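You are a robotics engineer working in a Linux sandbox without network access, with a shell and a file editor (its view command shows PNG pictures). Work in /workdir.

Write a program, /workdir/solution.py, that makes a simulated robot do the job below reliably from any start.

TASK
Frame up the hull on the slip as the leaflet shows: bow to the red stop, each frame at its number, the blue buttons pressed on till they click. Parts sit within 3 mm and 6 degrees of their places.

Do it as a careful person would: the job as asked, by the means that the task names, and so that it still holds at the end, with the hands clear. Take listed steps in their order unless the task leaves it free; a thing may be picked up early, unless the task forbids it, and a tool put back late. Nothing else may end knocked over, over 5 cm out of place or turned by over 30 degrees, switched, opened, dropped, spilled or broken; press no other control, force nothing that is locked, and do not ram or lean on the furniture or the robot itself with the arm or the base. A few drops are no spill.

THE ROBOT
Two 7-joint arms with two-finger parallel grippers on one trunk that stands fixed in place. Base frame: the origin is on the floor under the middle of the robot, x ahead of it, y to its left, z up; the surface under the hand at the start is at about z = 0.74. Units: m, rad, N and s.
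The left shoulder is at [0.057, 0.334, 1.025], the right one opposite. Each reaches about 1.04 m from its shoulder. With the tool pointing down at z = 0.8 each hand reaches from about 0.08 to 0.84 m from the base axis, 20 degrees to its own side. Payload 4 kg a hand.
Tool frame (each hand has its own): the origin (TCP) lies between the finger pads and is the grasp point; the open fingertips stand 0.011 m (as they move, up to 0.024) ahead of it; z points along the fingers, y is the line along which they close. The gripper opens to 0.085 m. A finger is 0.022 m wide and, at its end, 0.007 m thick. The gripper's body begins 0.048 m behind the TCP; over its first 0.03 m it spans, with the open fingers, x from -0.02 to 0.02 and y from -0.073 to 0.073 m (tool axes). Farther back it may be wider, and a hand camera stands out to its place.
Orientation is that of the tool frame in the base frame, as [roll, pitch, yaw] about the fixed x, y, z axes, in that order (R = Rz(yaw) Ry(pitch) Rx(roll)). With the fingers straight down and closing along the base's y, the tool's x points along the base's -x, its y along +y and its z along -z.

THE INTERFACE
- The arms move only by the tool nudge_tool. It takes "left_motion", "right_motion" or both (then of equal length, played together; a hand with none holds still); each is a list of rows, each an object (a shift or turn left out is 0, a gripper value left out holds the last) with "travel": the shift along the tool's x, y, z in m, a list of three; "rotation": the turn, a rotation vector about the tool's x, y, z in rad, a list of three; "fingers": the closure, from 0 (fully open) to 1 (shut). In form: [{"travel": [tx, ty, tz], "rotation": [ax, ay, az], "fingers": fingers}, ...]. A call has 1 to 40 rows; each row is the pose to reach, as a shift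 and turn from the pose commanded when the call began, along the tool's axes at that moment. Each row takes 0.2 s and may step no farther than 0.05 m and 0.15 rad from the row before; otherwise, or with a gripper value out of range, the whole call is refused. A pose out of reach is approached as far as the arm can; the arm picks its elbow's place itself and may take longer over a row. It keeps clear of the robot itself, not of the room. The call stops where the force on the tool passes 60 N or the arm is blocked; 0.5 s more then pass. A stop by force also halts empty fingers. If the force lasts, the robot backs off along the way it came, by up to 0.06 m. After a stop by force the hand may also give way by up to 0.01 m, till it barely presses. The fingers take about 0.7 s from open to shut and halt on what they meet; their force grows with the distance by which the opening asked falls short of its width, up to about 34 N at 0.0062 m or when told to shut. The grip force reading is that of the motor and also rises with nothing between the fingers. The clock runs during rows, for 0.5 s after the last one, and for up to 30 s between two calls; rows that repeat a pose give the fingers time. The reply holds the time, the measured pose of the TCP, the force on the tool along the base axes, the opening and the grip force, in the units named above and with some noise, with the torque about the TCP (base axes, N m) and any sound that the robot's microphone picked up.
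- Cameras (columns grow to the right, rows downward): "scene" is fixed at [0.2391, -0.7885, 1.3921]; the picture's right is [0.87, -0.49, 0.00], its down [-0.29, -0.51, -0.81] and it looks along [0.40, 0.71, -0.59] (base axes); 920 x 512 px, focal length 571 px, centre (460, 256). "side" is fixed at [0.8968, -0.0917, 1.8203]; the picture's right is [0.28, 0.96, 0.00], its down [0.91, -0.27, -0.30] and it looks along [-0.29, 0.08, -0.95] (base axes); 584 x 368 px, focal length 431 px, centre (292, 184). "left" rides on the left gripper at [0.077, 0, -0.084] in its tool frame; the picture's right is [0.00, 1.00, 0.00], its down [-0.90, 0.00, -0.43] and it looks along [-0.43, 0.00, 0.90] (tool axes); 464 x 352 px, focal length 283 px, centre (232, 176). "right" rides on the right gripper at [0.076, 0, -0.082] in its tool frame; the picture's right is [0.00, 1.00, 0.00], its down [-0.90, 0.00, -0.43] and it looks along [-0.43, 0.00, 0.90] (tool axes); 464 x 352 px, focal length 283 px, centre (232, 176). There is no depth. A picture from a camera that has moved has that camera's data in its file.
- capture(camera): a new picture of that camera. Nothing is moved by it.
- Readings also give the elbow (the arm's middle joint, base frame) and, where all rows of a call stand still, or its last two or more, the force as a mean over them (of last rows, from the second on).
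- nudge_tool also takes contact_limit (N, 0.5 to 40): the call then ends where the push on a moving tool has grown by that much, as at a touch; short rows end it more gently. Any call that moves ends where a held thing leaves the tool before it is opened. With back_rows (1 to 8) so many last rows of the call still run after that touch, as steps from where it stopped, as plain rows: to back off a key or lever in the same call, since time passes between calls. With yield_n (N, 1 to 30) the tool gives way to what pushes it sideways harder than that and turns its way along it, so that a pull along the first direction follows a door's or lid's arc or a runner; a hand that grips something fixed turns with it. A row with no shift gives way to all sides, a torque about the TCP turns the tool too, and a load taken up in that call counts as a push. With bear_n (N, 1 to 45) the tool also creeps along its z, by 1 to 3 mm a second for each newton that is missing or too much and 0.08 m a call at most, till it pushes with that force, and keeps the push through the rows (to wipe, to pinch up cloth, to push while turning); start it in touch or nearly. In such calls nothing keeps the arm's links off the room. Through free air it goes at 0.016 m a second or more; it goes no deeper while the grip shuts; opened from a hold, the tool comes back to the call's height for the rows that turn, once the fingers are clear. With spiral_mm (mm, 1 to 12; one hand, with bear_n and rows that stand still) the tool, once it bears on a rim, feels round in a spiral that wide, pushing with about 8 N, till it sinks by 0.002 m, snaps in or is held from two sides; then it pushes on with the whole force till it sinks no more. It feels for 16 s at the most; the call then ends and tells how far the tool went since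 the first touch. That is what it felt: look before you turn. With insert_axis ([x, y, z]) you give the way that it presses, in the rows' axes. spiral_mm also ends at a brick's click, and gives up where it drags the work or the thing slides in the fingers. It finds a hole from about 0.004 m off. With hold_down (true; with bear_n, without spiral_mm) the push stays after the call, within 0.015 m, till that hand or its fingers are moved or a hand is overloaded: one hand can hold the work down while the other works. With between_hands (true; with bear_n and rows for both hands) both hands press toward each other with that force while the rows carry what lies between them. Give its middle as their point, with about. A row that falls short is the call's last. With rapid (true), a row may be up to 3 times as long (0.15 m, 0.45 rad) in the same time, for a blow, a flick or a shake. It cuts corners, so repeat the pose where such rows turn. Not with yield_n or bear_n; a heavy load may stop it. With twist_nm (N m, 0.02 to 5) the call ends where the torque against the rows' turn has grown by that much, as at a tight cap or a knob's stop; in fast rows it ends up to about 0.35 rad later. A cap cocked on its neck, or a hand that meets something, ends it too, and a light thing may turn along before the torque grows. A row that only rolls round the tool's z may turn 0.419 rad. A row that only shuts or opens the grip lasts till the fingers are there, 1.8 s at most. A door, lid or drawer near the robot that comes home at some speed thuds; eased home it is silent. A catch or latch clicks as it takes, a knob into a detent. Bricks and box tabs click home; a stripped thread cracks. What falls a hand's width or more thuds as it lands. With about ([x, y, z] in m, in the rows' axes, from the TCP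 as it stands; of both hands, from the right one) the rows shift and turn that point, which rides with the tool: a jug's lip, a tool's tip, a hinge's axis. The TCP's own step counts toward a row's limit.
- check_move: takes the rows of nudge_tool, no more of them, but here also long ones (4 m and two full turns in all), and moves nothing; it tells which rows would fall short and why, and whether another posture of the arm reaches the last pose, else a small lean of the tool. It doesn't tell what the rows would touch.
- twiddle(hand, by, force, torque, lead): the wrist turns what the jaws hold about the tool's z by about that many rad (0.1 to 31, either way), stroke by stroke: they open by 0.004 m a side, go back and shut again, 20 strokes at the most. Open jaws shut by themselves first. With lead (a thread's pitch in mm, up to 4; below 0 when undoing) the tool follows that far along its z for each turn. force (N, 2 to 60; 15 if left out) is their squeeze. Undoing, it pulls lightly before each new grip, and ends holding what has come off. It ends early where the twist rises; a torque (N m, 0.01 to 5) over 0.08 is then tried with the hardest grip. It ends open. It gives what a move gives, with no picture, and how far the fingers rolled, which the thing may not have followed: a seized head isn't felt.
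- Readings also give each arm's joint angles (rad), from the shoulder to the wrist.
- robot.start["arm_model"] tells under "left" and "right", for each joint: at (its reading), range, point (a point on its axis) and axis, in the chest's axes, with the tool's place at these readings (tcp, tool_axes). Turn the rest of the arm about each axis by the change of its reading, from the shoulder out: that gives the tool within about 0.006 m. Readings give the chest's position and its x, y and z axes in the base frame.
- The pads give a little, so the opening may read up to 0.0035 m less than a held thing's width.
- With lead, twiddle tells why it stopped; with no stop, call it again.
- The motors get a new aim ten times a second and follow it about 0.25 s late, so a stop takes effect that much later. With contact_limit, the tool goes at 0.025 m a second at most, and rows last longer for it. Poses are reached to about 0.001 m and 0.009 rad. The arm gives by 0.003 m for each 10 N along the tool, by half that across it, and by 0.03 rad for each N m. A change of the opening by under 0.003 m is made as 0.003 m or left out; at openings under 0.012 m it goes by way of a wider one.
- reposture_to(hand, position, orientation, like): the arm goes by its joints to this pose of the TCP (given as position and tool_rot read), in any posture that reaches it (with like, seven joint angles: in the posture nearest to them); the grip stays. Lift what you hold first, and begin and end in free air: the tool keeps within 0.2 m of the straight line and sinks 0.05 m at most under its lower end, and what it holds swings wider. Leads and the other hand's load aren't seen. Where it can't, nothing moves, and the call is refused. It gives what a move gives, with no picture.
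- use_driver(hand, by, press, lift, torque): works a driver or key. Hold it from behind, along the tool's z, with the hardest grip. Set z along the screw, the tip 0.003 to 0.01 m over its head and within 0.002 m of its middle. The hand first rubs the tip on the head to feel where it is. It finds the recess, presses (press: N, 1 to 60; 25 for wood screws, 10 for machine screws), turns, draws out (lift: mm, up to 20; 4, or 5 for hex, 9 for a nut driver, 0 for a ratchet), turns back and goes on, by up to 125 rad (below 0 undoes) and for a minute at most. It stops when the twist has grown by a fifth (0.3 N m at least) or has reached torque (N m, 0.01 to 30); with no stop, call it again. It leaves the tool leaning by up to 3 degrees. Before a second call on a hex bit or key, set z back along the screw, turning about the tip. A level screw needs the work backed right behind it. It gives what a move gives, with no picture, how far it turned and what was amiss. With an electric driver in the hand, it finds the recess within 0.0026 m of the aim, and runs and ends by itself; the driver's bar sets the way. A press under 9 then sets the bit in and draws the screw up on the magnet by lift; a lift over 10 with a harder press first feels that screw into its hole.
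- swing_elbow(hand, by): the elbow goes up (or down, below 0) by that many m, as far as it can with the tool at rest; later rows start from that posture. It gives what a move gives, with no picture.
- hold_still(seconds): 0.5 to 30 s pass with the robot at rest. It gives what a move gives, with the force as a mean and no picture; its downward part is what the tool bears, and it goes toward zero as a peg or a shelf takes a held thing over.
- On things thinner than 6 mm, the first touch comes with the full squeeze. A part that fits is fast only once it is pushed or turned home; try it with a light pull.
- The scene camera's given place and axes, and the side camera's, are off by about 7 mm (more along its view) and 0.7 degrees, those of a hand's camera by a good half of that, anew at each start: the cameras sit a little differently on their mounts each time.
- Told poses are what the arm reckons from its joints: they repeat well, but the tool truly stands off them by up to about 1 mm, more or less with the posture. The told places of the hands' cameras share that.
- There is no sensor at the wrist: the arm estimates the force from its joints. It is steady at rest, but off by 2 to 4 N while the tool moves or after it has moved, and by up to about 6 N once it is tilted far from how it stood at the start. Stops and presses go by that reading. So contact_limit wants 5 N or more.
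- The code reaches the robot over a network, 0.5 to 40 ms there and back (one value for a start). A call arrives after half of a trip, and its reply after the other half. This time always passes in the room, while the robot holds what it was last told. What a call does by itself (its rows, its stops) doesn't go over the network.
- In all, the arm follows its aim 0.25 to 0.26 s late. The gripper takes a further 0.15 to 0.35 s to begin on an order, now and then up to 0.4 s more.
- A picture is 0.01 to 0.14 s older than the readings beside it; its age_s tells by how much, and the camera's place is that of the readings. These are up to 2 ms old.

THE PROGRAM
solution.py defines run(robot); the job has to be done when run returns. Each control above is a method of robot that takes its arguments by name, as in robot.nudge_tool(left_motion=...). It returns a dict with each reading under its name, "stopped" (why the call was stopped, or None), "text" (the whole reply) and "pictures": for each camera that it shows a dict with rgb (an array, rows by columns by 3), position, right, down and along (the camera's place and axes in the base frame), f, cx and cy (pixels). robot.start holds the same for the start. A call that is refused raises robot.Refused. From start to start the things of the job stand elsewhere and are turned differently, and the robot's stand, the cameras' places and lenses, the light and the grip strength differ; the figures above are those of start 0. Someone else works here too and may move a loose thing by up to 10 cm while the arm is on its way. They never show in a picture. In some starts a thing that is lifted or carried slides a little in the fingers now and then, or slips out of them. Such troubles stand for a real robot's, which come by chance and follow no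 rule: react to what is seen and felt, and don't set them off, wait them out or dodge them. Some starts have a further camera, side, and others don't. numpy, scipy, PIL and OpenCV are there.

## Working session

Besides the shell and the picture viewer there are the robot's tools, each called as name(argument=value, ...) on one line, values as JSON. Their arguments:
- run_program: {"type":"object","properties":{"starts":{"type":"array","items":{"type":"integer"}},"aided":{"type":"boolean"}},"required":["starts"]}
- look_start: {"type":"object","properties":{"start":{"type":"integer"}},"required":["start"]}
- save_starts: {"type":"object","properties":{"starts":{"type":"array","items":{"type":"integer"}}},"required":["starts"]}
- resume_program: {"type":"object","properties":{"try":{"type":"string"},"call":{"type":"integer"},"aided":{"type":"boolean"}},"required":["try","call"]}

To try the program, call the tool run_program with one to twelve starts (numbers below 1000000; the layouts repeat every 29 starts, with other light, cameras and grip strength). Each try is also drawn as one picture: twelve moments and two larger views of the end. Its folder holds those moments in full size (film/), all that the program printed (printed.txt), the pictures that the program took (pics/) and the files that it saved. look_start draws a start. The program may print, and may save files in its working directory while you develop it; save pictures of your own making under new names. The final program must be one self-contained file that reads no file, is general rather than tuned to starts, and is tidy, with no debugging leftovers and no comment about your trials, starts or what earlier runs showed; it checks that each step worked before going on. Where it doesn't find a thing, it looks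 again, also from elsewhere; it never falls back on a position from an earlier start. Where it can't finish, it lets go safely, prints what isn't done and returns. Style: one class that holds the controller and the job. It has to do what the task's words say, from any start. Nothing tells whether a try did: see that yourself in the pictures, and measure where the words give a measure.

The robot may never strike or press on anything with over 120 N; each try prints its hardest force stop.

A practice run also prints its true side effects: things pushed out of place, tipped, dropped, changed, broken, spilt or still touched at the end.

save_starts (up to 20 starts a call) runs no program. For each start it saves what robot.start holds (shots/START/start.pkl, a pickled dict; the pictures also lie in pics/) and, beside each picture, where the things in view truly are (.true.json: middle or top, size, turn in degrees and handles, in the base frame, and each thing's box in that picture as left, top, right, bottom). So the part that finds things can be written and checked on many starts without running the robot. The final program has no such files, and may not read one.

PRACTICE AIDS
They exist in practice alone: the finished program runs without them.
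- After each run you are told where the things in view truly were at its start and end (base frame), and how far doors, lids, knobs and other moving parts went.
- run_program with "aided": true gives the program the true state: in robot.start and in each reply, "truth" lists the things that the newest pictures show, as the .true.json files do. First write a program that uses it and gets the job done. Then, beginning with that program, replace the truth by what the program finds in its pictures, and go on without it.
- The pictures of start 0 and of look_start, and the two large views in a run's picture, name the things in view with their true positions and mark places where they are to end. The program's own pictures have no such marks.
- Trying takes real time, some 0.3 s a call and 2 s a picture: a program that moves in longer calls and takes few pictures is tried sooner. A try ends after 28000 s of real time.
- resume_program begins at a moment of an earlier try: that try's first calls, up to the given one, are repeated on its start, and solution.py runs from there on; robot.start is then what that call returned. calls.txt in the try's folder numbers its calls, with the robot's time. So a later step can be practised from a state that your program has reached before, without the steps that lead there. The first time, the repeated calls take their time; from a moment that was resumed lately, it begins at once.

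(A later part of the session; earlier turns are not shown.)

```bash
cd /workdir && ls && wc -l src/*.py && cat build.sh && cat dev_tail.py && cat src/a_head.py src/b_shapes.py
```

```text
ba.py
build.sh
cal.py
cal8.pkl
cal8.py
data.py
dev_tail.py
explib.py
fake.py
lib.py
meas.py
pics
rec.py
resid.py
runs
sheet.py
shots
solution.py
src
start0
t1.py
t10.py
t2.py
t3.py
t4.py
t5.py
t6.py
t7.py
t8.py
t9.py
tmp
truthlib.py
   77 src/a_head.py
  252 src/b_shapes.py
  206 src/c_fit.py
  135 src/d_find.py
   59 src/e_kin.py
   61 src/f_plan.py
  582 src/g_robot.py
 1372 total
#!/bin/bash
cd /workdir
if [ "$1" = final ]; then cat src/[a-y]_*.py | grep -v '# DEV' > solution.py; else cat src/[a-y]_*.py dev_tail.py > solution.py; fi
python -c "import ast;ast.parse(open('solution.py').read())" && wc -l solution.py


# ---- development only
import pickle as _pickle, time as _time, traceback as _tb
np.set_printoptions(suppress=True, linewidth=220, precision=3)
_state = {'calls': 0}
def note(*a):
    if a[0] in ('nudge_tool', 'reposture_to', 'hold_still') and not any(a[1:]): return
    print(f"[{_state['calls']}]", *a)
def show(name, seen): pass
class Recorder:
    def __init__(self, robot):
        self._r = robot; self.start = robot.start; self.Refused = robot.Refused; self.log = [('start', {}, robot.start)]
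    def __getattr__(self, name):
        f = getattr(self._r, name)
        def call(**kw):
            _state['calls'] += 1
            try: r = f(**kw)
            except self._r.Refused as e:
                self.log.append((name, kw, {'refused': str(e)})); raise
            k = dict(r)
            if k.get('pictures'): k['pictures'] = {c: {**p, 'rgb': cv2.imencode('.png', np.asarray(p['rgb']))[1]} for c, p in k['pictures'].items()}
            self.log.append((name, kw, k)); return r
        return call
def run(robot):
    r = Recorder(robot); t = _time.process_time(); s = Shipwright(r)
    try: s.build()
    except Exception: print(_tb.format_exc())
    finally: _pickle.dump(r.log, open('rec.pkl', 'wb'))
    print('cpu', round(_time.process_time() - t), 'calls', _state['calls'], 'left', [p.name for p in s.parts if not p.seated]); print('\n' * 0 + ' ' * 1500 + 'END')
"""Frames up a model hull on its slip: keel, eight frames, two stringers, two decks, two buttons.

Every part is known by its shape. The shapes are fitted to the edges in the hand cameras'
pictures before a part is taken, while it is held and after it is let go.

Lengths are in metres, but outlines are written in millimetres. A pose is a 4 x 4 matrix.
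The hull's axes: x to the bow, z up, the origin on the slip's board at station 5.
"""
import itertools
from functools import lru_cache
from types import SimpleNamespace as Record

import cv2
import numpy as np
from scipy.ndimage import gaussian_filter1d
from scipy.spatial.transform import Rotation

MM = 0.001
DEG = np.pi / 180
X, Y, Z = np.eye(3)
HANDS = ("left", "right")


# ---------------------------------------------------------------- poses

def pose(at=(0, 0, 0), turn=(0, 0, 0)):
    """The pose with this origin and this rotation vector."""
    result = np.eye(4)
    result[:3, :3] = cv2.Rodrigues(np.array(turn, float))[0]
    result[:3, 3] = at
    return result


def pose_from_axes(at, x, y, z):
    left, _, right = np.linalg.svd(np.column_stack([x, y, z]))
    result = pose(at)
    result[:3, :3] = left @ right
    return result


def inverse(T):
    result = np.eye(4)
    result[:3, :3] = T[:3, :3].T
    result[:3, 3] = -T[:3, :3].T @ T[:3, 3]
    return result


def apply(T, points):
    return np.asarray(points) @ T[:3, :3].T + T[:3, 3]


def turn_of(T):
    return Rotation.from_matrix(T[:3, :3]).as_rotvec()


def turned(by, about):
    """The pose that turns things by this rotation vector about that point."""
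    return pose(about, by) @ pose(-np.asarray(about))


def offset(start, end):
    """Shift and rotation vector from one pose to another, in the first one's axes."""
    step = inverse(start) @ end
    return np.r_[step[:3, 3], turn_of(step)]


def raised(T, height):
    return pose(height * Z) @ T


def heading(vector):
    return np.arctan2(vector[1], vector[0])


def unit(vectors):
    return vectors / (np.linalg.norm(vectors, axis=-1, keepdims=True) + 1e-12)


# ---------------------------------------------------------------- shapes

STATIONS = [-152 + 38 * k for k in range(8)]
PEGS = [-133, -19, 19, 133]
FRAME_WIDTHS = [72, 84, 92, 100, 96, 88, 78, 62]
NOTCH = 24
KEEL_TOP = 62
FRAME_HEIGHT = 50
STRINGER_HEIGHT = 16
PLY = 4
BOARD = 20
HATCH_TOP = 19
BUTTON_RADIUS = 8.3
BUTTON_HEIGHT = 15
WOOD, BLUE, RED, ANY = range(4)
COLOURS = {"ply": WOOD, "oak": WOOD, "blue": BLUE, "red": RED}
SHADES = {"white": 1, "black": -1}
PLANES = {"xy": np.eye(4), "xz": pose(turn=90 * DEG * X), "yz": pose(turn=np.ones(3) * 120 * DEG / 3 ** 0.5)}


def prism(outline, low, high, plane="xy", stuff=None, round_=False):
    """An outline drawn out from low to high. One of no height is a print; one of no stuff shows no edges."""
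    outline = np.array(outline, float) * MM
    after = np.roll(outline, -1, axis=0)
    if np.sum(outline[:, 0] * after[:, 1] - outline[:, 1] * after[:, 0]) < 0:
        outline = outline[::-1]
    corners = np.array([[*corner, level * MM] for level in (low, high) for corner in outline])
    return Record(outline=outline, low=low * MM, high=high * MM, axes=PLANES[plane], stuff=stuff,
                  round=round_, corners=apply(PLANES[plane], corners))


def rectangle(x0, x1, y0, y1):
    return [(x0, y0), (x1, y0), (x1, y1), (x0, y1)]


def circle(x, y, radius, corners=20):
    angles = np.linspace(0, 2 * np.pi, corners, endpoint=False)
    return np.c_[x + radius * np.cos(angles), y + radius * np.sin(angles)]


def mirrored(half, axis):
    """A whole outline from its half; the coordinate with that index changes sign."""
    other = np.array(half, float)[::-1]
    other[:, axis] *= -1
    return np.vstack([half, other])


def slot(at, mouth, bottom, width, flare=1.5):
    """A slot with a flared mouth, for an outline that runs toward greater x."""
    neck = mouth + np.sign(bottom - mouth) * 3
    half = [(-width / 2 - flare, mouth), (-width / 2, neck), (-width / 2, bottom)]
    return list(mirrored(half, 0) + (at, 0))


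def prism_edges(solid, spacing):
    """For each edge: points on it, its tangent, the normals of its two faces, and whether it shows only as a rim."""
    start = np.c_[solid.outline, np.zeros(len(solid.outline))]
    along = np.roll(start, -1, axis=0) - start
    outward = unit(np.cross(along, Z))
    edges = []
    for i in range(len(start)):
        if solid.high == solid.low:
            edges.append((start[i] + solid.high * Z, along[i], (np.sign(solid.high + 1e-9) * Z, outward[i]), False))
            continue
        edges += [(start[i] + solid.low * Z, along[i], (-Z, outward[i]), False),
                  (start[i] + solid.high * Z, along[i], (Z, outward[i]), False),
                  (start[i] + solid.low * Z, (solid.high - solid.low) * Z, (outward[i - 1], outward[i]),
                   outward[i - 1] @ outward[i] > 0.8)]
    turn = solid.axes[:3, :3].T
    for begin, span, normals, rim_only in edges:
        count = max(1, int(np.linalg.norm(span) / spacing))
        if np.linalg.norm(span) > 1.9 * MM or solid.round:
            points = begin + np.outer((np.arange(count) + 0.5) / count, span)
            yield points @ turn, unit(span) @ turn, np.array(normals) @ turn, rim_only


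def make_shape(solids, prints=(), spacing=2.5 * MM, twins=()):
    """A body of prisms with prints on it, and points along all that shows as an edge.
    Twins are the turns about its middle that leave it as it was."""
    edges = [(*edge, solid.stuff, COLOURS.get(solid.stuff, ANY), SHADES[solid.stuff] if solid.high == solid.low else 0)
             for solid in (*solids, *prints) if solid.stuff for edge in prism_edges(solid, spacing)]
    counts = [len(edge[0]) for edge in edges]
    corners = np.vstack([solid.corners for solid in solids])
    wire = np.vstack([corners, *(edge[0] for solid in solids for edge in prism_edges(solid, 4 * MM))])
    shape = Record(solids=solids, corners=corners, wire=wire, middle=(corners.min(0) + corners.max(0)) / 2,
                   points=np.vstack([edge[0] for edge in edges]), edge=np.repeat(np.arange(len(edges)), counts))
    shape.radius = np.linalg.norm(corners - shape.middle, axis=1).max()
    shape.twins = [turned(turn, shape.middle) for turn in (0 * Z, *twins)]
    shape.tangents, shape.normals, shape.rim_only, shape.stuff, shape.colour, shape.shade = (
        np.repeat(np.array([edge[column] for edge in edges]), counts, axis=0) for column in range(1, 7))
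    return shape


def slip_shape():
    board = prism(rectangle(-190, 190, -44.8, 44.8), -BOARD + 4, 0, stuff="navy")
    rails = [prism(rectangle(-163, 121, side * 3.3, side * 9.5), 0, 10, stuff="oak") for side in (-1, 1)]
    ends = [prism(rectangle(-176.4, -163, -9, 9), 0, 10, stuff="oak"),
            prism(rectangle(121, 144.5, -12, 12), 0, 8.2, stuff="red")]
    lines = [prism(rectangle(x - 1, x + 1, -43.5, -11), 0, 0, stuff="white") for x in STATIONS]
    return make_shape([board, *rails, *ends], lines, spacing=4 * MM)


def keel_shape():
    marks = {x: slot(x, KEEL_TOP, KEEL_TOP - 25, 4.6) for x in STATIONS}
    marks.update({x: list(mirrored([(-3, KEEL_TOP), (-3, 71), (-1.4, 75)], 0) + (x, 0)) for x in PEGS})
    top = [corner for x in sorted(marks) for corner in marks[x]]
    outline = [(-162, 0), (-162, KEEL_TOP), *top, (178, KEEL_TOP), (153, 27.5), (120, 10.5), (120, 0)]
    return make_shape([prism(outline, -PLY / 2, PLY / 2, "xz", "ply")])


def frame_shape(number):
    half = FRAME_WIDTHS[number - 1] / 2
    notch = slot(NOTCH, FRAME_HEIGHT, FRAME_HEIGHT - STRINGER_HEIGHT, 5.2) if 1 < number < 8 else []
    side = [(half, FRAME_HEIGHT), (half, 44), (0.86 * half, 14), (0.555 * half, 4), (0.24 * half, 0)]
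    outline = mirrored([*notch, *side, *slot(0, 0, 25, 4.7)[:2:-1]], 0)
    labels = [prism(circle(0, 38, 11), level, level, "xz", "white", True) for level in (-PLY / 2, PLY / 2)]
    return make_shape([prism(outline, -PLY / 2, PLY / 2, "xz", "ply")], labels, twins=[np.pi * Z])


def stringer_shape():
    bar = prism(rectangle(-128, 128, 0, STRINGER_HEIGHT), -PLY / 2, PLY / 2, "xz", "oak")
    return make_shape([bar], twins=np.pi * np.eye(3))


def deck_shape(half_outline, hatch, holes):
    """A deck, about the middle of its hatch."""
    plate = prism(mirrored(half_outline, 1), 0, PLY, stuff="ply")
    block = prism(rectangle(-hatch / 2, hatch / 2, -14, 14), PLY, HATCH_TOP, stuff="oak")
    return make_shape([plate, block], [prism(circle(x, 0, 3.3, 12), PLY, PLY, stuff="black", round_=True) for x in holes])


def button_shape():
    body = prism(circle(0, 0, BUTTON_RADIUS, 24), 0, BUTTON_HEIGHT, stuff="blue", round_=True)
    return make_shape([body], twins=[angle * DEG * Z for angle in range(30, 360, 30)])


PAD = mirrored([(11, -37.5), (11, -6), (10.2, -3), (8, -0.8), (5, 0)], 0)


def fingertip(gap):
    """How far the fingertips stand ahead of the TCP: they swing forward as they close."""
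    return (np.sqrt(57.15 ** 2 - (gap / MM / 2 - 4.9) ** 2) - 33.0) * MM


@lru_cache(maxsize=64)
def gripper_shape(gap):
    """Pads, fingers, links and body, in the tool's axes. Its plain edges are the pads' sharp ones."""
    inner, tip = gap / MM / 2, fingertip(gap) / MM
    pad = PAD + (0, tip)
    elbow = np.array([(62, -66), (67, -79), (68, -90)])
    elbow = [np.interp(inner, (2, 25, 42.5), column) for column in elbow.T]
    solids = []
    for side in (-1, 1):
        def layer(outline, start, end, stuff=None):
            return prism(outline, *sorted((side * (inner + start), side * (inner + end))), "xz", stuff)
        links = [(inner + 1, tip - 39), (inner + 13, tip - 39), (inner + 28, tip - 45), elbow, (6, -90)]
        solids += [layer(pad, 0, 1.6, "black"), layer(pad, 1.6, 7, "grey"),
                   layer(rectangle(-7.5, 7.5, tip - 40, tip - 6), 7, 13),
                   prism(np.array(links) * (side, 1), -14, 14, "yz")]
    shape = make_shape([*solids, prism(rectangle(-40, 40, -150, -48), -20, 20, "yz")])
    x, y, z = shape.points.T / MM
    shape.plain = np.where(shape.stuff == "grey", x > 10.5, (np.abs(y) < inner + 0.1) & (x < 5) & (z > tip - 37))
    return shape


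def wrist_shape():
    """The hand's camera, the wrist and the housing on it, in the tool's axes."""
    return make_shape([prism(rectangle(20, 104, -24, 24), -115, -68, stuff="grey"),
                       prism(circle(0, 0, 50, 8), -360, -110), prism(rectangle(0, 95, -50, 50), -220, -160)])


WRIST = wrist_shape()
BACKDROP = make_shape([prism([(5, 0), (160, 280), (200, 0)], -240, 240, "xz", "white")], spacing=0.1)
SLIP = slip_shape()
KEEL = keel_shape()
FRAMES = [frame_shape(number) for number in range(1, 9)]
STRINGER = stringer_shape()
AFT_DECK = deck_shape([(-80.5, 36), (-33, 43), (5, 47), (43, 51), (80.5, 49)], 40, (-52, 62))
FORE_DECK = deck_shape([(-83.5, 49), (-46, 45), (-8, 40), (30, 32), (66, 18.5), (91.5, 3)], 26, (-65, 49))
BUTTON = button_shape()


def inside(outline, points):
    start, end = outline, np.roll(outline, -1, axis=0)
    x, y = points[:, :1], points[:, 1:2]
    slope = (end[:, 0] - start[:, 0]) / (end[:, 1] - start[:, 1] + 1e-15)
    crossed = ((start[:, 1] > y) != (end[:, 1] > y)) & (x < start[:, 0] + (y - start[:, 1]) * slope)
    return crossed.sum(1) % 2 == 1


def blocked(shape, T, starts, ends):
    """Which of the straight ways from starts to ends pass through the shape at that pose."""
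    hit = np.zeros(len(starts), bool)
    ways = np.broadcast_to(ends - starts, starts.shape)
    to_middle = apply(T, shape.middle) - starts
    nearest = np.clip((to_middle * ways).sum(1) / ((ways ** 2).sum(1) + 1e-15), 0, 1)
    close = np.flatnonzero(np.linalg.norm(to_middle - nearest[:, None] * ways, axis=1) < shape.radius)
    for solid in shape.solids if len(close) else ():
        local = inverse(T @ solid.axes)
        begin, way = apply(local, starts[close]), ways[close] @ local[:3, :3].T
        way[np.abs(way) < 1e-12] = 1e-12
        low, high = np.r_[solid.outline.min(0), solid.low], np.r_[solid.outline.max(0), solid.high]
        bounds = np.array([(low - begin) / way, (high - begin) / way])
        enter, leave = np.maximum(bounds.min(0).max(1), 0), np.minimum(bounds.max(0).min(1), 1)
        within = enter < leave
        if not within.any():
            continue
        a = (begin + enter[:, None] * way)[within, :2]
        span = ((leave - enter)[:, None] * way)[within, None, :2]
        side = np.roll(solid.outline, -1, axis=0) - solid.outline
        gap = solid.outline - a[:, None]
        area = span[..., 0] * side[:, 1] - span[..., 1] * side[:, 0] + 1e-18
        s = (gap[..., 0] * side[:, 1] - gap[..., 1] * side[:, 0]) / area
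        t = (gap[..., 0] * span[..., 1] - gap[..., 1] * span[..., 0]) / area
        crosses = ((s > 0) & (s < 1) & (t > 0) & (t < 1)).any(1)
        hit[close[within]] |= crosses | inside(solid.outline, a + span[:, 0] / 2)
    return hit



def reaches_into(shape, points, margin):
    """Whether any of the points, in the shape's axes, lies in it or within the margin of it."""
    points = points[(np.abs(points - shape.middle) < shape.corners.max(0) - shape.middle + margin).all(1)]
    for solid in shape.solids if len(points) else ():
        local = points @ solid.axes[:3, :3]
        low, high = np.r_[solid.outline.min(0), solid.low], np.r_[solid.outline.max(0), solid.high]
        flat = local[((local > low - margin) & (local < high + margin)).all(1), :2]
        if len(flat):
            sides, off = np.roll(solid.outline, -1, axis=0) - solid.outline, flat[:, None] - solid.outline
            along = np.clip((off * sides).sum(2) / ((sides ** 2).sum(1) + 1e-15), 0, 1)
            if inside(solid.outline, flat).any() or np.linalg.norm(off - along[..., None] * sides, axis=2).min() < margin:
                return True
    return False


def clash(bodies, others, margin):
    """Whether any of the bodies comes within the margin of any of the others; each is a shape and its pose."""
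    for (a, at_a), (b, at_b) in itertools.product(bodies, others):
        if np.linalg.norm(apply(at_a, a.middle) - apply(at_b, b.middle)) < a.radius + b.radius + margin:
            step = inverse(at_b) @ at_a
            if reaches_into(b, apply(step, a.wire), margin) or reaches_into(a, apply(inverse(step), b.wire), margin):
                return True
    return False


def lowest(bodies):
    return min(apply(T, shape.corners)[:, 2].min() for shape, T in bodies)


def hand_bodies(tool, gap):
    return [(gripper_shape(round(gap * 5, 3) / 5), tool), (WRIST, tool)]
```

```bash
cd /workdir && cat src/c_fit.py src/d_find.py
```

```text
# ---------------------------------------------------------------- fitting shapes to pictures

def loosen(node, shift, turn):
    """Makes a node's pose T an unknown, with how far it may be off along (mm) and about (degrees) its own axes."""
    node.expected = node.T.copy()
    node.spread = np.r_[np.broadcast_to(shift, 3) * MM, np.broadcast_to(turn, 3) * DEG]
    return node


def back(link):
    """A link of a chain, taken the other way."""
    return inverse(link) if isinstance(link, np.ndarray) else Record(reverse=link)


def link_pose(link):
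    if isinstance(link, np.ndarray):
        return link
    return inverse(link.reverse.T) if hasattr(link, "reverse") else link.T


def chain_pose(chain):
    result = np.eye(4)
    for link in chain:
        result = result @ link_pose(link)
    return result


def sighting(view, shape, chain, covers=(), keep=None):
    """A shape in a picture. The chain's links lead from the camera to the shape; covers are
    pairs of a shape and its chain that may hide it; keep picks among its edge points."""
    return Record(view=view, shape=shape, chain=chain, covers=covers, keep=keep, support=0.0, evidence=0.0)


def project(view, points):
    return view.centre + view.f * points[..., :2] / np.maximum(points[..., 2:], 0.01)


def sample(image, pixels):
    flat = np.asarray(pixels, np.float32).reshape(-1, 2)
    block = np.resize(flat, (len(flat) // 256 + 1, 256, 2))
    values = cv2.remap(image, block, None, cv2.INTER_LINEAR, borderMode=cv2.BORDER_REPLICATE)
    return values.reshape(-1, *image.shape[2:])[:len(flat)].reshape(pixels.shape[:-1] + image.shape[2:])


def visible_edges(seen):
    """The indices of the edge points that the camera sees."""
    shape, view, T = seen.shape, seen.view, chain_pose(seen.chain)
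    points = apply(T, shape.points)
    normals = shape.normals @ T[:3, :3].T
    facing = np.einsum("ij,ikj->ik", -unit(points), normals) > 0
    pixels = project(view, points)
    printed = shape.shade != 0
    good = np.where(printed, facing[:, 0], np.where(shape.rim_only, facing[:, 0] != facing[:, 1], facing.any(1)))
    good &= (points[:, 2] > 0.03) & (pixels > 3).all(1) & (pixels < view.size - 4).all(1)
    good &= np.linalg.norm(np.cross(unit(points), shape.tangents @ T[:3, :3].T), axis=1) > 0.2
    if seen.keep is not None:
        good &= seen.keep
    index = np.flatnonzero(good)
    lifted = points + 0.3 * MM * np.where(printed[:, None], normals[:, 0], normals.sum(1))
    for cover, chain in ((shape, seen.chain), *seen.covers):
        index = index[~blocked(cover, chain_pose(chain), lifted[index], np.zeros(3))]
    return index


def edge_geometry(seen, index, unknowns):
    """Pixels and normals of edge points, and how far they go along the normals with each unknown."""
    T = chain_pose(seen.chain)
    points, tangents = apply(T, seen.shape.points[index]), seen.shape.tangents[index] @ T[:3, :3].T
    depth = points[:, 2:]
    along = unit(tangents[:, :2] - points[:, :2] * tangents[:, 2:] / depth)
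    across = np.c_[along[:, 1], -along[:, 0]]
    pull = seen.view.f / depth * np.c_[across, -(across * points[:, :2]).sum(1) / depth[:, 0]]
    jacobian = np.zeros((len(index), 6 * len(unknowns)))
    before = np.eye(4)
    for link in seen.chain:
        after = before @ link_pose(link)
        node, frame, sign = (link.reverse, before, -1) if hasattr(link, "reverse") else (link, after, 1)
        for k, candidate in enumerate(unknowns):
            if candidate is node:
                local = pull @ frame[:3, :3]
                jacobian[:, 6 * k:6 * k + 6] += sign * np.c_[local, np.cross(apply(inverse(frame), points), local)]
        before = after
    return project(seen.view, points), across, pull, jacobian


STEP = 0.5


def edge_profiles(seen, unknowns, reach):
    """Across each visible edge point: how much each place within reach (pixels) looks like that edge."""
    index = visible_edges(seen)
    if len(index) == 0:
        return None
    shape, view = seen.shape, seen.view
    pixels, across, pull, jacobian = edge_geometry(seen, index, unknowns)
    steps = np.arange(-reach - 2, reach + 2 + STEP / 2, STEP)
    line = pixels[:, None] + steps[:, None] * across[:, None]
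    along = across[:, None, ::-1] * (1, -1)
    colours = sum(sample(view.colour, line + k * along) for k in (-1, 0, 1)) / 3
    change = gaussian_filter1d(colours, 1.3, axis=1, order=1) / STEP
    slope = np.linalg.norm(change, axis=2)
    strength = slope / (slope + view.contrast)
    peak = (slope > np.roll(slope, 1, 1)) & (slope >= np.roll(slope, -1, 1))
    curve = np.roll(slope, 1, 1) + np.roll(slope, -1, 1) - 2 * slope
    places = steps + STEP * np.clip((np.roll(slope, 1, 1) - np.roll(slope, -1, 1)) / (2 * curve - 1e-9), -0.5, 0.5)
    peak[:, :3] = peak[:, -3:] = False
    normals = shape.normals[index] @ chain_pose(seen.chain)[:3, :3].T
    shade = shape.shade[index, None]
    inward = -np.sign((pull * np.where(shade, normals[:, 1], normals.sum(1))).sum(1))[:, None]
    within = sample(view.stuff, line + 1.3 * (inward * across)[:, None])[np.arange(len(index)), :, shape.colour[index]]
    match = np.where(peak & (shade * inward * change[..., 0] >= 0), strength * (0.1 + 0.9 * within), 0)
    crowd = np.bincount(shape.edge[index])[shape.edge[index]]
    return Record(seen=seen, index=index, pixels=pixels, across=across, jacobian=jacobian, places=places,
                  match=match, filled=within[:, len(steps) // 2], weight=1 / (1 + crowd / 12))


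def prior_terms(unknowns):
    spread = np.concatenate([node.spread for node in unknowns])
    return np.concatenate([offset(node.expected, node.T) for node in unknowns]), spread


def nudge_unknowns(unknowns, step):
    for k, node in enumerate(unknowns):
        node.T = node.T @ pose(step[6 * k:6 * k + 3], step[6 * k + 3:6 * k + 6])


def stacked_profiles(sightings, unknowns, reach):
    found = [p for p in (edge_profiles(seen, unknowns, reach) for seen in sightings) if p]
    if not found:
        return None
    return Record(each=found, **{name: np.concatenate([getattr(p, name) for p in found])
                                 for name in ("jacobian", "places", "match", "filled", "weight")})


def search(sightings, unknowns, reach):
    """Moves the unknowns, within their spread, to where most edges find a match."""
    edges = stacked_profiles(sightings, unknowns, reach)
    if edges is None:
        return
    random = np.random.default_rng(0)
    rows = random.permutation(len(edges.weight))[:500]
    jacobian, match, weight = edges.jacobian[rows], edges.match[rows], edges.weight[rows]
    off, spread = prior_terms(unknowns)
    steps = -off + 1.3 * spread * random.normal(size=(3000, len(spread)))
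    steps[0] = 0
    for blur in np.geomspace(max(reach / 5, 1.0), 0.7, 5):
        soft = np.zeros_like(match)
        for k in range(-int(2.5 * blur / STEP), int(2.5 * blur / STEP) + 1):
            soft = np.maximum(soft, np.roll(match, k, 1) * np.exp(-0.5 * (k * STEP / blur) ** 2))
        soft[:, [0, -1]] = 0
        columns = np.clip(np.rint(steps @ jacobian.T / STEP).astype(int) + match.shape[1] // 2, 0, match.shape[1] - 1)
        score = soft[np.arange(len(rows)), columns] @ weight / weight.sum()
        score -= 0.002 * (((off + steps) / spread) ** 2).sum(1)
        best = steps[np.argsort(-score)[:40]]
        scatter = np.linalg.inv(jacobian.T @ jacobian / len(rows) / (0.6 * blur) ** 2 + np.diag(9 / spread ** 2))
        steps = np.vstack([best, np.repeat(best, 40, 0) + random.normal(size=(1600, len(spread))) @ np.linalg.cholesky(scatter).T])
    nudge_unknowns(unknowns, best[0])


def refine(sightings, unknowns, widths=(1.5, 1.0, 0.7, 0.6)):
    """Robust least squares on the nearest matches. Returns the share of edges that agree, and their number."""
    result = Record(support=0.0, count=0, each=[])
    for width in widths:
        edges = stacked_profiles(sightings, unknowns, 4)
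        if edges is None:
            return result
        off, spread = prior_terms(unknowns)
        step, rows = np.zeros(len(spread)), np.arange(len(edges.weight))
        for _ in range(4):
            miss = edges.places - (edges.jacobian @ step)[:, None]
            closeness = edges.match * np.exp(-0.5 * (miss / width) ** 2)
            nearest = closeness.argmax(1)
            weight = edges.weight * closeness[rows, nearest] / 0.3 ** 2
            information = edges.jacobian.T @ (weight[:, None] * edges.jacobian) + np.diag(spread ** -2.0)
            step = np.linalg.solve(information, edges.jacobian.T @ (weight * edges.places[rows, nearest]) - off / spread ** 2)
        nudge_unknowns(unknowns, step)
    agree = (edges.match * np.exp(-0.5 * miss ** 2)).max(1) - 0.5 * (1 - edges.filled)
    first = 0
    for one in edges.each:
        part = slice(first, first + len(one.index))
        one.agree, one.miss, first = agree[part], miss[rows, nearest][part], part.stop
        one.seen.support, one.seen.evidence = one.agree @ one.weight, one.weight.sum()
    return Record(support=agree @ edges.weight / edges.weight.sum(), count=len(rows), each=edges.each)


def support(sightings):
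    """The share of these sightings' edges that agreed at the last fit; too few edges count for less."""
    return sum(seen.support for seen in sightings) / max(sum(seen.evidence for seen in sightings), 12)


def ramp(values, low, high):
    return np.clip((values - low) / (high - low), 0, 1)


def make_view(picture):
    """A picture, with how much each pixel looks like wood, blue or red plastic, and the green mat."""
    rgb = np.asarray(picture["rgb"], np.float32)
    logs = np.log(cv2.GaussianBlur(rgb, (0, 0), 0.5) + 8)
    red, blue = logs[..., 0] - logs[..., 1], logs[..., 2] - logs[..., 1]
    wood = ramp(red - blue + 0.1 * ramp(rgb[..., 0], 235, 255), 0.08, 0.22) * ramp(red, -0.25, -0.1)
    stuff = [wood, ramp(blue - red, 0.18, 0.32) * ramp(blue, 0.05, 0.15), ramp(red + blue, 0.1, 0.3), np.ones_like(red)]
    return Record(rgb=rgb, colour=cv2.cvtColor(rgb, cv2.COLOR_RGB2YCrCb) * np.float32([1, 1.5, 1.5]),
                  stuff=np.dstack(stuff), mat=ramp(-red, 0.1, 0.2) * ramp(-blue, 0.03, 0.1), contrast=5.0,
                  f=picture["f"], size=np.array(rgb.shape[1::-1]), centre=np.array([picture["cx"], picture["cy"]]) - 0.5,
                  told=pose_from_axes(picture["position"], picture["right"], picture["down"], picture["along"]))

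# ---------------------------------------------------------------- finding shapes in pictures

CELL = 2 * MM
SECTORS = 16


def edge_pixels(view):
    """The picture's edge pixels, with their normals and strengths."""
    smooth = cv2.GaussianBlur(view.colour, (0, 0), 0.7)
    dx, dy = (cv2.Sobel(smooth, cv2.CV_32F, *order) for order in ((1, 0), (0, 1)))
    rows, columns = np.nonzero(cv2.Canny(dx.astype(np.int16), dy.astype(np.int16), 16, 32, L2gradient=True))
    xx, xy, yy = (cv2.GaussianBlur((a * b).sum(2), (0, 0), 1.0)[rows, columns] for a, b in ((dx, dx), (dx, dy), (dy, dy)))
    angle = np.arctan2(2 * xy, xx - yy) / 2
    slope = np.sqrt((dx ** 2 + dy ** 2).sum(2))[rows, columns] / 8
    return np.c_[columns, rows].astype(float), np.c_[np.cos(angle), np.sin(angle)], slope / (slope + view.contrast)


def on_level(view, pixels, level):
    """Where the rays of these pixels meet the level plane at that height."""
    camera = inverse(chain_pose(view.chain))
    rays = np.c_[(pixels - view.centre) / view.f, np.ones(len(pixels))] @ camera[:3, :3].T
    return camera[:2, 3] + rays[:, :2] * (level - camera[2, 3]) / np.minimum(rays[:, 2:], -1e-6)


def unexplained(view, known):
    """The edge pixels that are neither on the hand nor an edge of a known thing, both ways round."""
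    explained = view.hidden.copy()
    for seen in known:
        index = visible_edges(seen)
        pixels, across, _, _ = edge_geometry(seen, index, [])
        along = across[:, ::-1] * (2, -2)
        cv2.polylines(explained, np.rint(np.stack([pixels - along, pixels + along], 1)).astype(np.int32), False, 1, 2)
    pixels, normals, strength = edge_pixels(view)
    free = explained[pixels[:, 1].astype(int), pixels[:, 0].astype(int)] == 0
    return np.tile(pixels[free], (2, 1)), np.vstack([normals[free], -normals[free]]), np.tile(strength[free], 2)


def edge_maps(views, edges, colour, level, corner, size):
    """Over a grid at that level, for each outward direction: the views' mean evidence of a rim of that colour."""
    total, count = np.zeros((SECTORS, *size), np.float32), np.zeros(size, np.float32)
    cells = np.stack([*np.indices(size), np.zeros(size)], -1) * CELL + (*corner, level)
    for view, (pixels, normals, strength) in zip(views, edges):
        inner, outer = (sample(view.stuff, pixels + side * normals)[:, colour] for side in (-1.5, 1.5))
        value = strength * inner * (1 - 0.35 * outer * (colour != ANY))
        place = on_level(view, pixels, level)
        along = on_level(view, pixels + normals[:, ::-1] * (1, -1), level) - place
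        sector = (heading(along.T) - np.pi / 2) * SECTORS / (2 * np.pi)
        cell = np.rint((place - corner) / CELL).astype(int)
        good = (value > 0.1) & (cell >= 0).all(1) & (cell < size).all(1)
        maps = np.zeros_like(total)
        for nearest in (np.floor(sector[good]), np.ceil(sector[good])):
            np.maximum.at(maps, (nearest.astype(int) % SECTORS, *cell[good].T), value[good])
        total += [np.maximum(layer, 0.75 * cv2.dilate(layer, None)) for layer in maps]
        seen_at = project(view, apply(chain_pose(view.chain), cells)).astype(np.float32)
        count += cv2.remap(1 - view.hidden, seen_at, None, cv2.INTER_NEAREST)
    return (250 * total / np.maximum(count, np.maximum(total.max(0), 1))).astype(np.uint16)


def rim_points(shape, rest):
    """Points on the level edges of a shape resting so: place, outward heading and colour."""
    points, normals = apply(rest, shape.points), shape.normals @ rest[:3, :3].T
    level = np.abs(shape.tangents @ rest[2, :3]) < 0.1
    outward = normals.sum(1)
    upper = (outward[:, 2] > 0.3) & ~blocked(shape, rest, points + 0.3 * MM * outward, Z)
    lower = points[:, 2] < points[:, 2].min() + 0.5 * MM
    good = level & (shape.shade == 0) & (upper | lower & (points[:, 2].max() > points[:, 2].min() + 10 * MM))
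    heights = np.round(points[:, 2] / MM)
    good &= [np.sum(good & (heights == height)) > 0.12 * good.sum() for height in heights]
    index = np.flatnonzero(good)
    index = index[np.linspace(0, len(index) - 1, min(len(index), 64)).astype(int)]
    return points[index, :2], heights[index] * MM, heading(outward[index].T), shape.colour[index]


def propose(views, edges, shape, rest, low, high, count):
    """The likeliest poses of a shape that rests so, shifted and turned about the vertical, with its origin in a box."""
    places, heights, headings, colours = rim_points(shape, rest)
    reach = np.linalg.norm(places, axis=1).max()
    margin = int(reach / CELL) + 2
    size = np.ceil((high - low) / CELL).astype(int)
    maps = {key: edge_maps(views, edges, *key, low - margin * CELL, size + 2 * margin) for key in set(zip(colours, heights))}
    best, best_yaw = np.zeros(size, np.uint16), np.zeros(size)
    half_turn = any(np.allclose((rest @ twin @ inverse(rest))[2, :3], Z) for twin in shape.twins[1:])
    for yaw in np.arange(0, np.pi if half_turn else 2 * np.pi, min(1.5 * CELL / reach, 0.15)):
        cells = np.rint(places @ pose(turn=yaw * Z)[:2, :2].T / CELL).astype(int) + margin
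        sectors = np.rint((headings + yaw) * SECTORS / (2 * np.pi)).astype(int) % SECTORS
        score = np.zeros(size, np.uint16)
        for (i, j), sector, key in zip(cells, sectors, zip(colours, heights)):
            score += maps[key][sector, i:i + size[0], j:j + size[1]]
        best_yaw[score > best] = yaw
        np.maximum(best, score, out=best)
    found = []
    while len(found) < count and best.max() > 0.2 * 250 * len(places):
        cell = np.array(np.unravel_index(best.argmax(), size))
        found.append(pose((*(low + cell * CELL), 0), best_yaw[tuple(cell)] * Z) @ rest)
        spot = cv2.boxPoints((cell[::-1].tolist(), (10, max(reach / CELL, 10)), -best_yaw[tuple(cell)] / DEG))
        cv2.fillConvexPoly(best, np.rint(spot).astype(np.int32), 0)
    return found


def hand_mask(view, covers):
    """1 where the camera's own hand hides the scene."""
    mask = np.zeros(view.size[::-1], np.uint8)
    for shape, chain in covers:
        for solid in shape.solids[:-1]:
            corners = apply(chain_pose(chain), solid.corners)
            pixels = project(view, corners[corners[:, 2] > 0.015])
            cv2.fillConvexPoly(mask, cv2.convexHull(np.rint(pixels).astype(np.int32)), 1)
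    return cv2.dilate(mask, None, iterations=2)


def blue_spots(view, level):
    """The places of the blue blobs in a picture that are about as large as a button at that level."""
    blue = ((view.stuff[..., BLUE] > 0.5) & (view.hidden == 0)).astype(np.uint8)
    _, _, stats, middles = cv2.connectedComponentsWithStats(cv2.morphologyEx(blue, cv2.MORPH_OPEN, np.ones((3, 3))))
    places = np.c_[on_level(view, middles[1:], level), np.full(len(middles) - 1, level)]
    widths = np.sqrt(stats[1:, cv2.CC_STAT_AREA]) * apply(chain_pose(view.chain), places)[:, 2] / view.f
    return places[(widths > 9 * MM) & (widths < 26 * MM)]


def mat_box(views, level):
    """The near right and far left corner of the green mat, or None."""
    step, corner = 4 * MM, np.array([0.1, -0.9, level])
    cells = np.stack([*np.indices((225, 450)), np.zeros((225, 450))], -1) * step + corner
    green = np.zeros(cells.shape[:2], np.float32)
    for view in views:
        pixels = project(view, apply(chain_pose(view.chain), cells)).astype(np.float32)
        green = np.maximum(green, cv2.remap(view.mat * (1 - view.hidden), pixels, None, cv2.INTER_LINEAR))
    green = cv2.morphologyEx((green > 0.6).astype(np.uint8), cv2.MORPH_OPEN, np.ones((4, 4)))
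    _, labels = cv2.connectedComponents(cv2.dilate(green, None, iterations=6))
    labels = labels * green
    if np.count_nonzero(labels) < 3000:
        return None
    inner = np.argwhere(labels == np.bincount(labels[labels > 0]).argmax())
    return np.percentile(inner, (0.5, 99.5), axis=0) * step + corner[:2]
```

```bash
cd /workdir && cat src/e_kin.py src/f_plan.py
```

```text
# ---------------------------------------------------------------- the arms' reach

HAND_LENGTH = 0.31


def arm_model(start, hand):
    model = start["arm_model"][hand]
    chest = pose_from_axes(start["chest position"], *np.array(start["chest axes"], float))
    tool = pose_from_axes(model["tcp"], *np.array(model["tool_axes"], float))
    return Record(at=np.array(model["at"]), range=np.array(model["range"]), tool=chest @ tool,
                  points=apply(chest, model["point"]), axes=unit(np.array(model["axis"]) @ chest[:3, :3].T))


def forward(arm, joints):
    """The tool's pose at these joint angles, its Jacobian, and a point on each joint's axis."""
    T, points, axes = np.eye(4), np.zeros((7, 3)), np.zeros((7, 3))
    for k in range(7):
        points[k], axes[k] = apply(T, arm.points[k]), T[:3, :3] @ arm.axes[k]
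        T = T @ turned(arm.axes[k] * (joints[k] - arm.at[k]), arm.points[k])
    T = T @ arm.tool
    return T, np.vstack([np.cross(axes, T[:3, 3] - points).T, axes.T]), points


def posture(arm, target):
    """Joint angles for a tool pose, with the elbow up and room left in every joint. None if there are none."""
    wrist = apply(target, -HAND_LENGTH * Z) - arm.points[1]
    if not 0.29 < np.linalg.norm(wrist) < 0.716:
        return None
    joints = np.array([-heading(wrist), 0.5, 0, 1.5, 0, 1.1, 0])
    joints[6] = (joints[0] * -1 - heading(target[:, 0]) + np.pi) % (2 * np.pi) - np.pi
    for _ in range(25):
        T, jacobian, _ = forward(arm, joints)
        error = np.r_[target[:3, 3] - T[:3, 3], 0.3 * turn_of(target @ inverse(T)), -0.1 * joints[2]]
        if np.abs(error).max() < 0.002:
            joints = (joints + np.pi) % (2 * np.pi) - np.pi
            return joints if (np.abs(joints - arm.range.mean(1)) < np.ptp(arm.range, axis=1) / 2 - 0.13).all() else None
        system = np.vstack([jacobian * np.c_[[1, 1, 1, 0.3, 0.3, 0.3]], 0.1 * np.eye(7)[2]])
        step = system.T @ np.linalg.solve(system @ system.T + 1e-4 * np.eye(7), error)
        joints += step * min(1, 0.6 / np.abs(step).max())
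    return None


def arm_line(arm, joints):
    """Points along the middle of the arm, from the shoulder to the gripper's body."""
    tool, _, points = forward(arm, joints)
    corners = [points[1], points[3], points[5], apply(tool, -0.16 * Z)]
    return np.vstack([np.linspace(a, b, 10) for a, b in zip(corners, corners[1:])])


def apart(line, other):
    return np.linalg.norm(line[:, None] - other, axis=2).min()


def between(start, end, shift=0.04, turn=0.12):
    """Poses on the straight way from start (left out) to end, no farther apart than these steps."""
    step = offset(start, end)
    count = int(np.ceil(max(np.linalg.norm(step[:3]) / shift, np.linalg.norm(step[3:]) / turn, 1e-6)))
    return [start @ pose(step[:3] * k / count, step[3:] * k / count) for k in range(1, count + 1)]

# ---------------------------------------------------------------- the parts and the ways to hold them

def pinch(spot, closing, toward, tilt, width, opening, cost=0.0):
    """A grasp in a part's axes: the pads come in that way, leaning about the closing line, till they reach the spot."""
    along = pose(turn=tilt * DEG * closing)[:3, :3] @ toward
    across = np.cross(closing, along)
    deepest = (PAD * MM @ [across @ toward, along @ toward]).max()
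    tip = np.array(spot) * MM + 6 * MM * (along - (along @ toward) * toward) - deepest * toward
    return Record(T=pose_from_axes(tip - fingertip(width * MM) * along, across, closing, along),
                  width=width * MM, opening=opening * MM, cost=cost + abs(tilt) / 15)


def from_above(spots, closings, width, opening, steepest=36):
    return [pinch(spot, side * closing, -Z, tilt, width, opening, abs(spot[0]) / 50)
            for spot in spots for closing in closings for side in (1, -1) for tilt in range(-steepest, steepest + 1, 12)]


def make_part(name, kind, shape, seat, depth, grasps):
    """Seat is its pose in the hull, depth how far it travels down into it. T is its pose in its holder's axes."""
    return Record(name=name, kind=kind, shape=shape, seat=seat, depth=depth * MM, grasps=grasps,
                  T=None, holder=None, seated=False, tries=0, failed=[])


def kit():
    """The parts in the leaflet's order."""
    def at(x, y, z, yaw=0):
        return pose(np.array([x, y, z]) * MM, yaw * DEG * Z)

    parts = [make_part("keel", "keel", KEEL, at(-0.5, 0, 0), 10, from_above([(x, 0, 32) for x in (0, -45, 45, -90, 90)], [Y], PLY, 22))]
    for k, x in enumerate(STATIONS):
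        parts.append(make_part(f"frame {k + 1}", "frame", FRAMES[k], at(x, 0, KEEL_TOP - FRAME_HEIGHT, 90), FRAME_HEIGHT,
                               from_above([(-17, 0, 30), (17, 0, 30)], [Y], PLY, 20)))
    for name, y in (("port stringer", NOTCH), ("starboard stringer", -NOTCH)):
        parts.append(make_part(name, "stringer", STRINGER, at(-19, y, KEEL_TOP - STRINGER_HEIGHT), STRINGER_HEIGHT,
                               from_above([(x, 0, 4) for x in (0, -38, 38)], [Y], PLY, 18)))
    for name, shape, x, hatch in (("aft deck", AFT_DECK, -81, 40), ("fore deck", FORE_DECK, 84, 26)):
        grasps = from_above([(0, 0, 7)], [Y], 28, 44) + from_above([(0, 0, 7)], [X], hatch, hatch + 16)
        parts.append(make_part(name, name, shape, at(x, 0, KEEL_TOP), 13, grasps))
    for name, x in (("aft button", PEGS[0]), ("fore button", PEGS[-1])):
        closings = [pose(turn=angle * DEG * Z)[:3, 0] for angle in range(0, 180, 30)]
        parts.append(make_part(name, "button", BUTTON, at(x, 0, KEEL_TOP + PLY), 9,
                               from_above([(0, 0, 4)], closings, 2 * BUTTON_RADIUS, 30)))
    return parts


def strain(joints):
    """How awkward a posture is: the arm stretched, or the wrist near the end of its turn."""
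    return 3 * max(0, 0.9 - joints[3]) + 2 * max(0, abs(joints[6]) - 2.3) + 2 * max(0, abs(joints[5]) - 1.7)


def vantage(target, azimuth, slant, distance):
    """The pose of a camera that looks at the target from that side, so far off the vertical, over its fingers."""
    along = -pose(turn=azimuth * DEG * Z)[:3, :3] @ [np.sin(slant * DEG), 0, np.cos(slant * DEG)]
    down = unit(Z - along[2] * along)
    return pose_from_axes(target - distance * along, np.cross(down, along), down, along)


def upright_tool(at, azimuth):
    """The tool pointing down, with its camera on that side."""
    return pose(at, azimuth * DEG * Z) @ pose(turn=np.pi * X)
```

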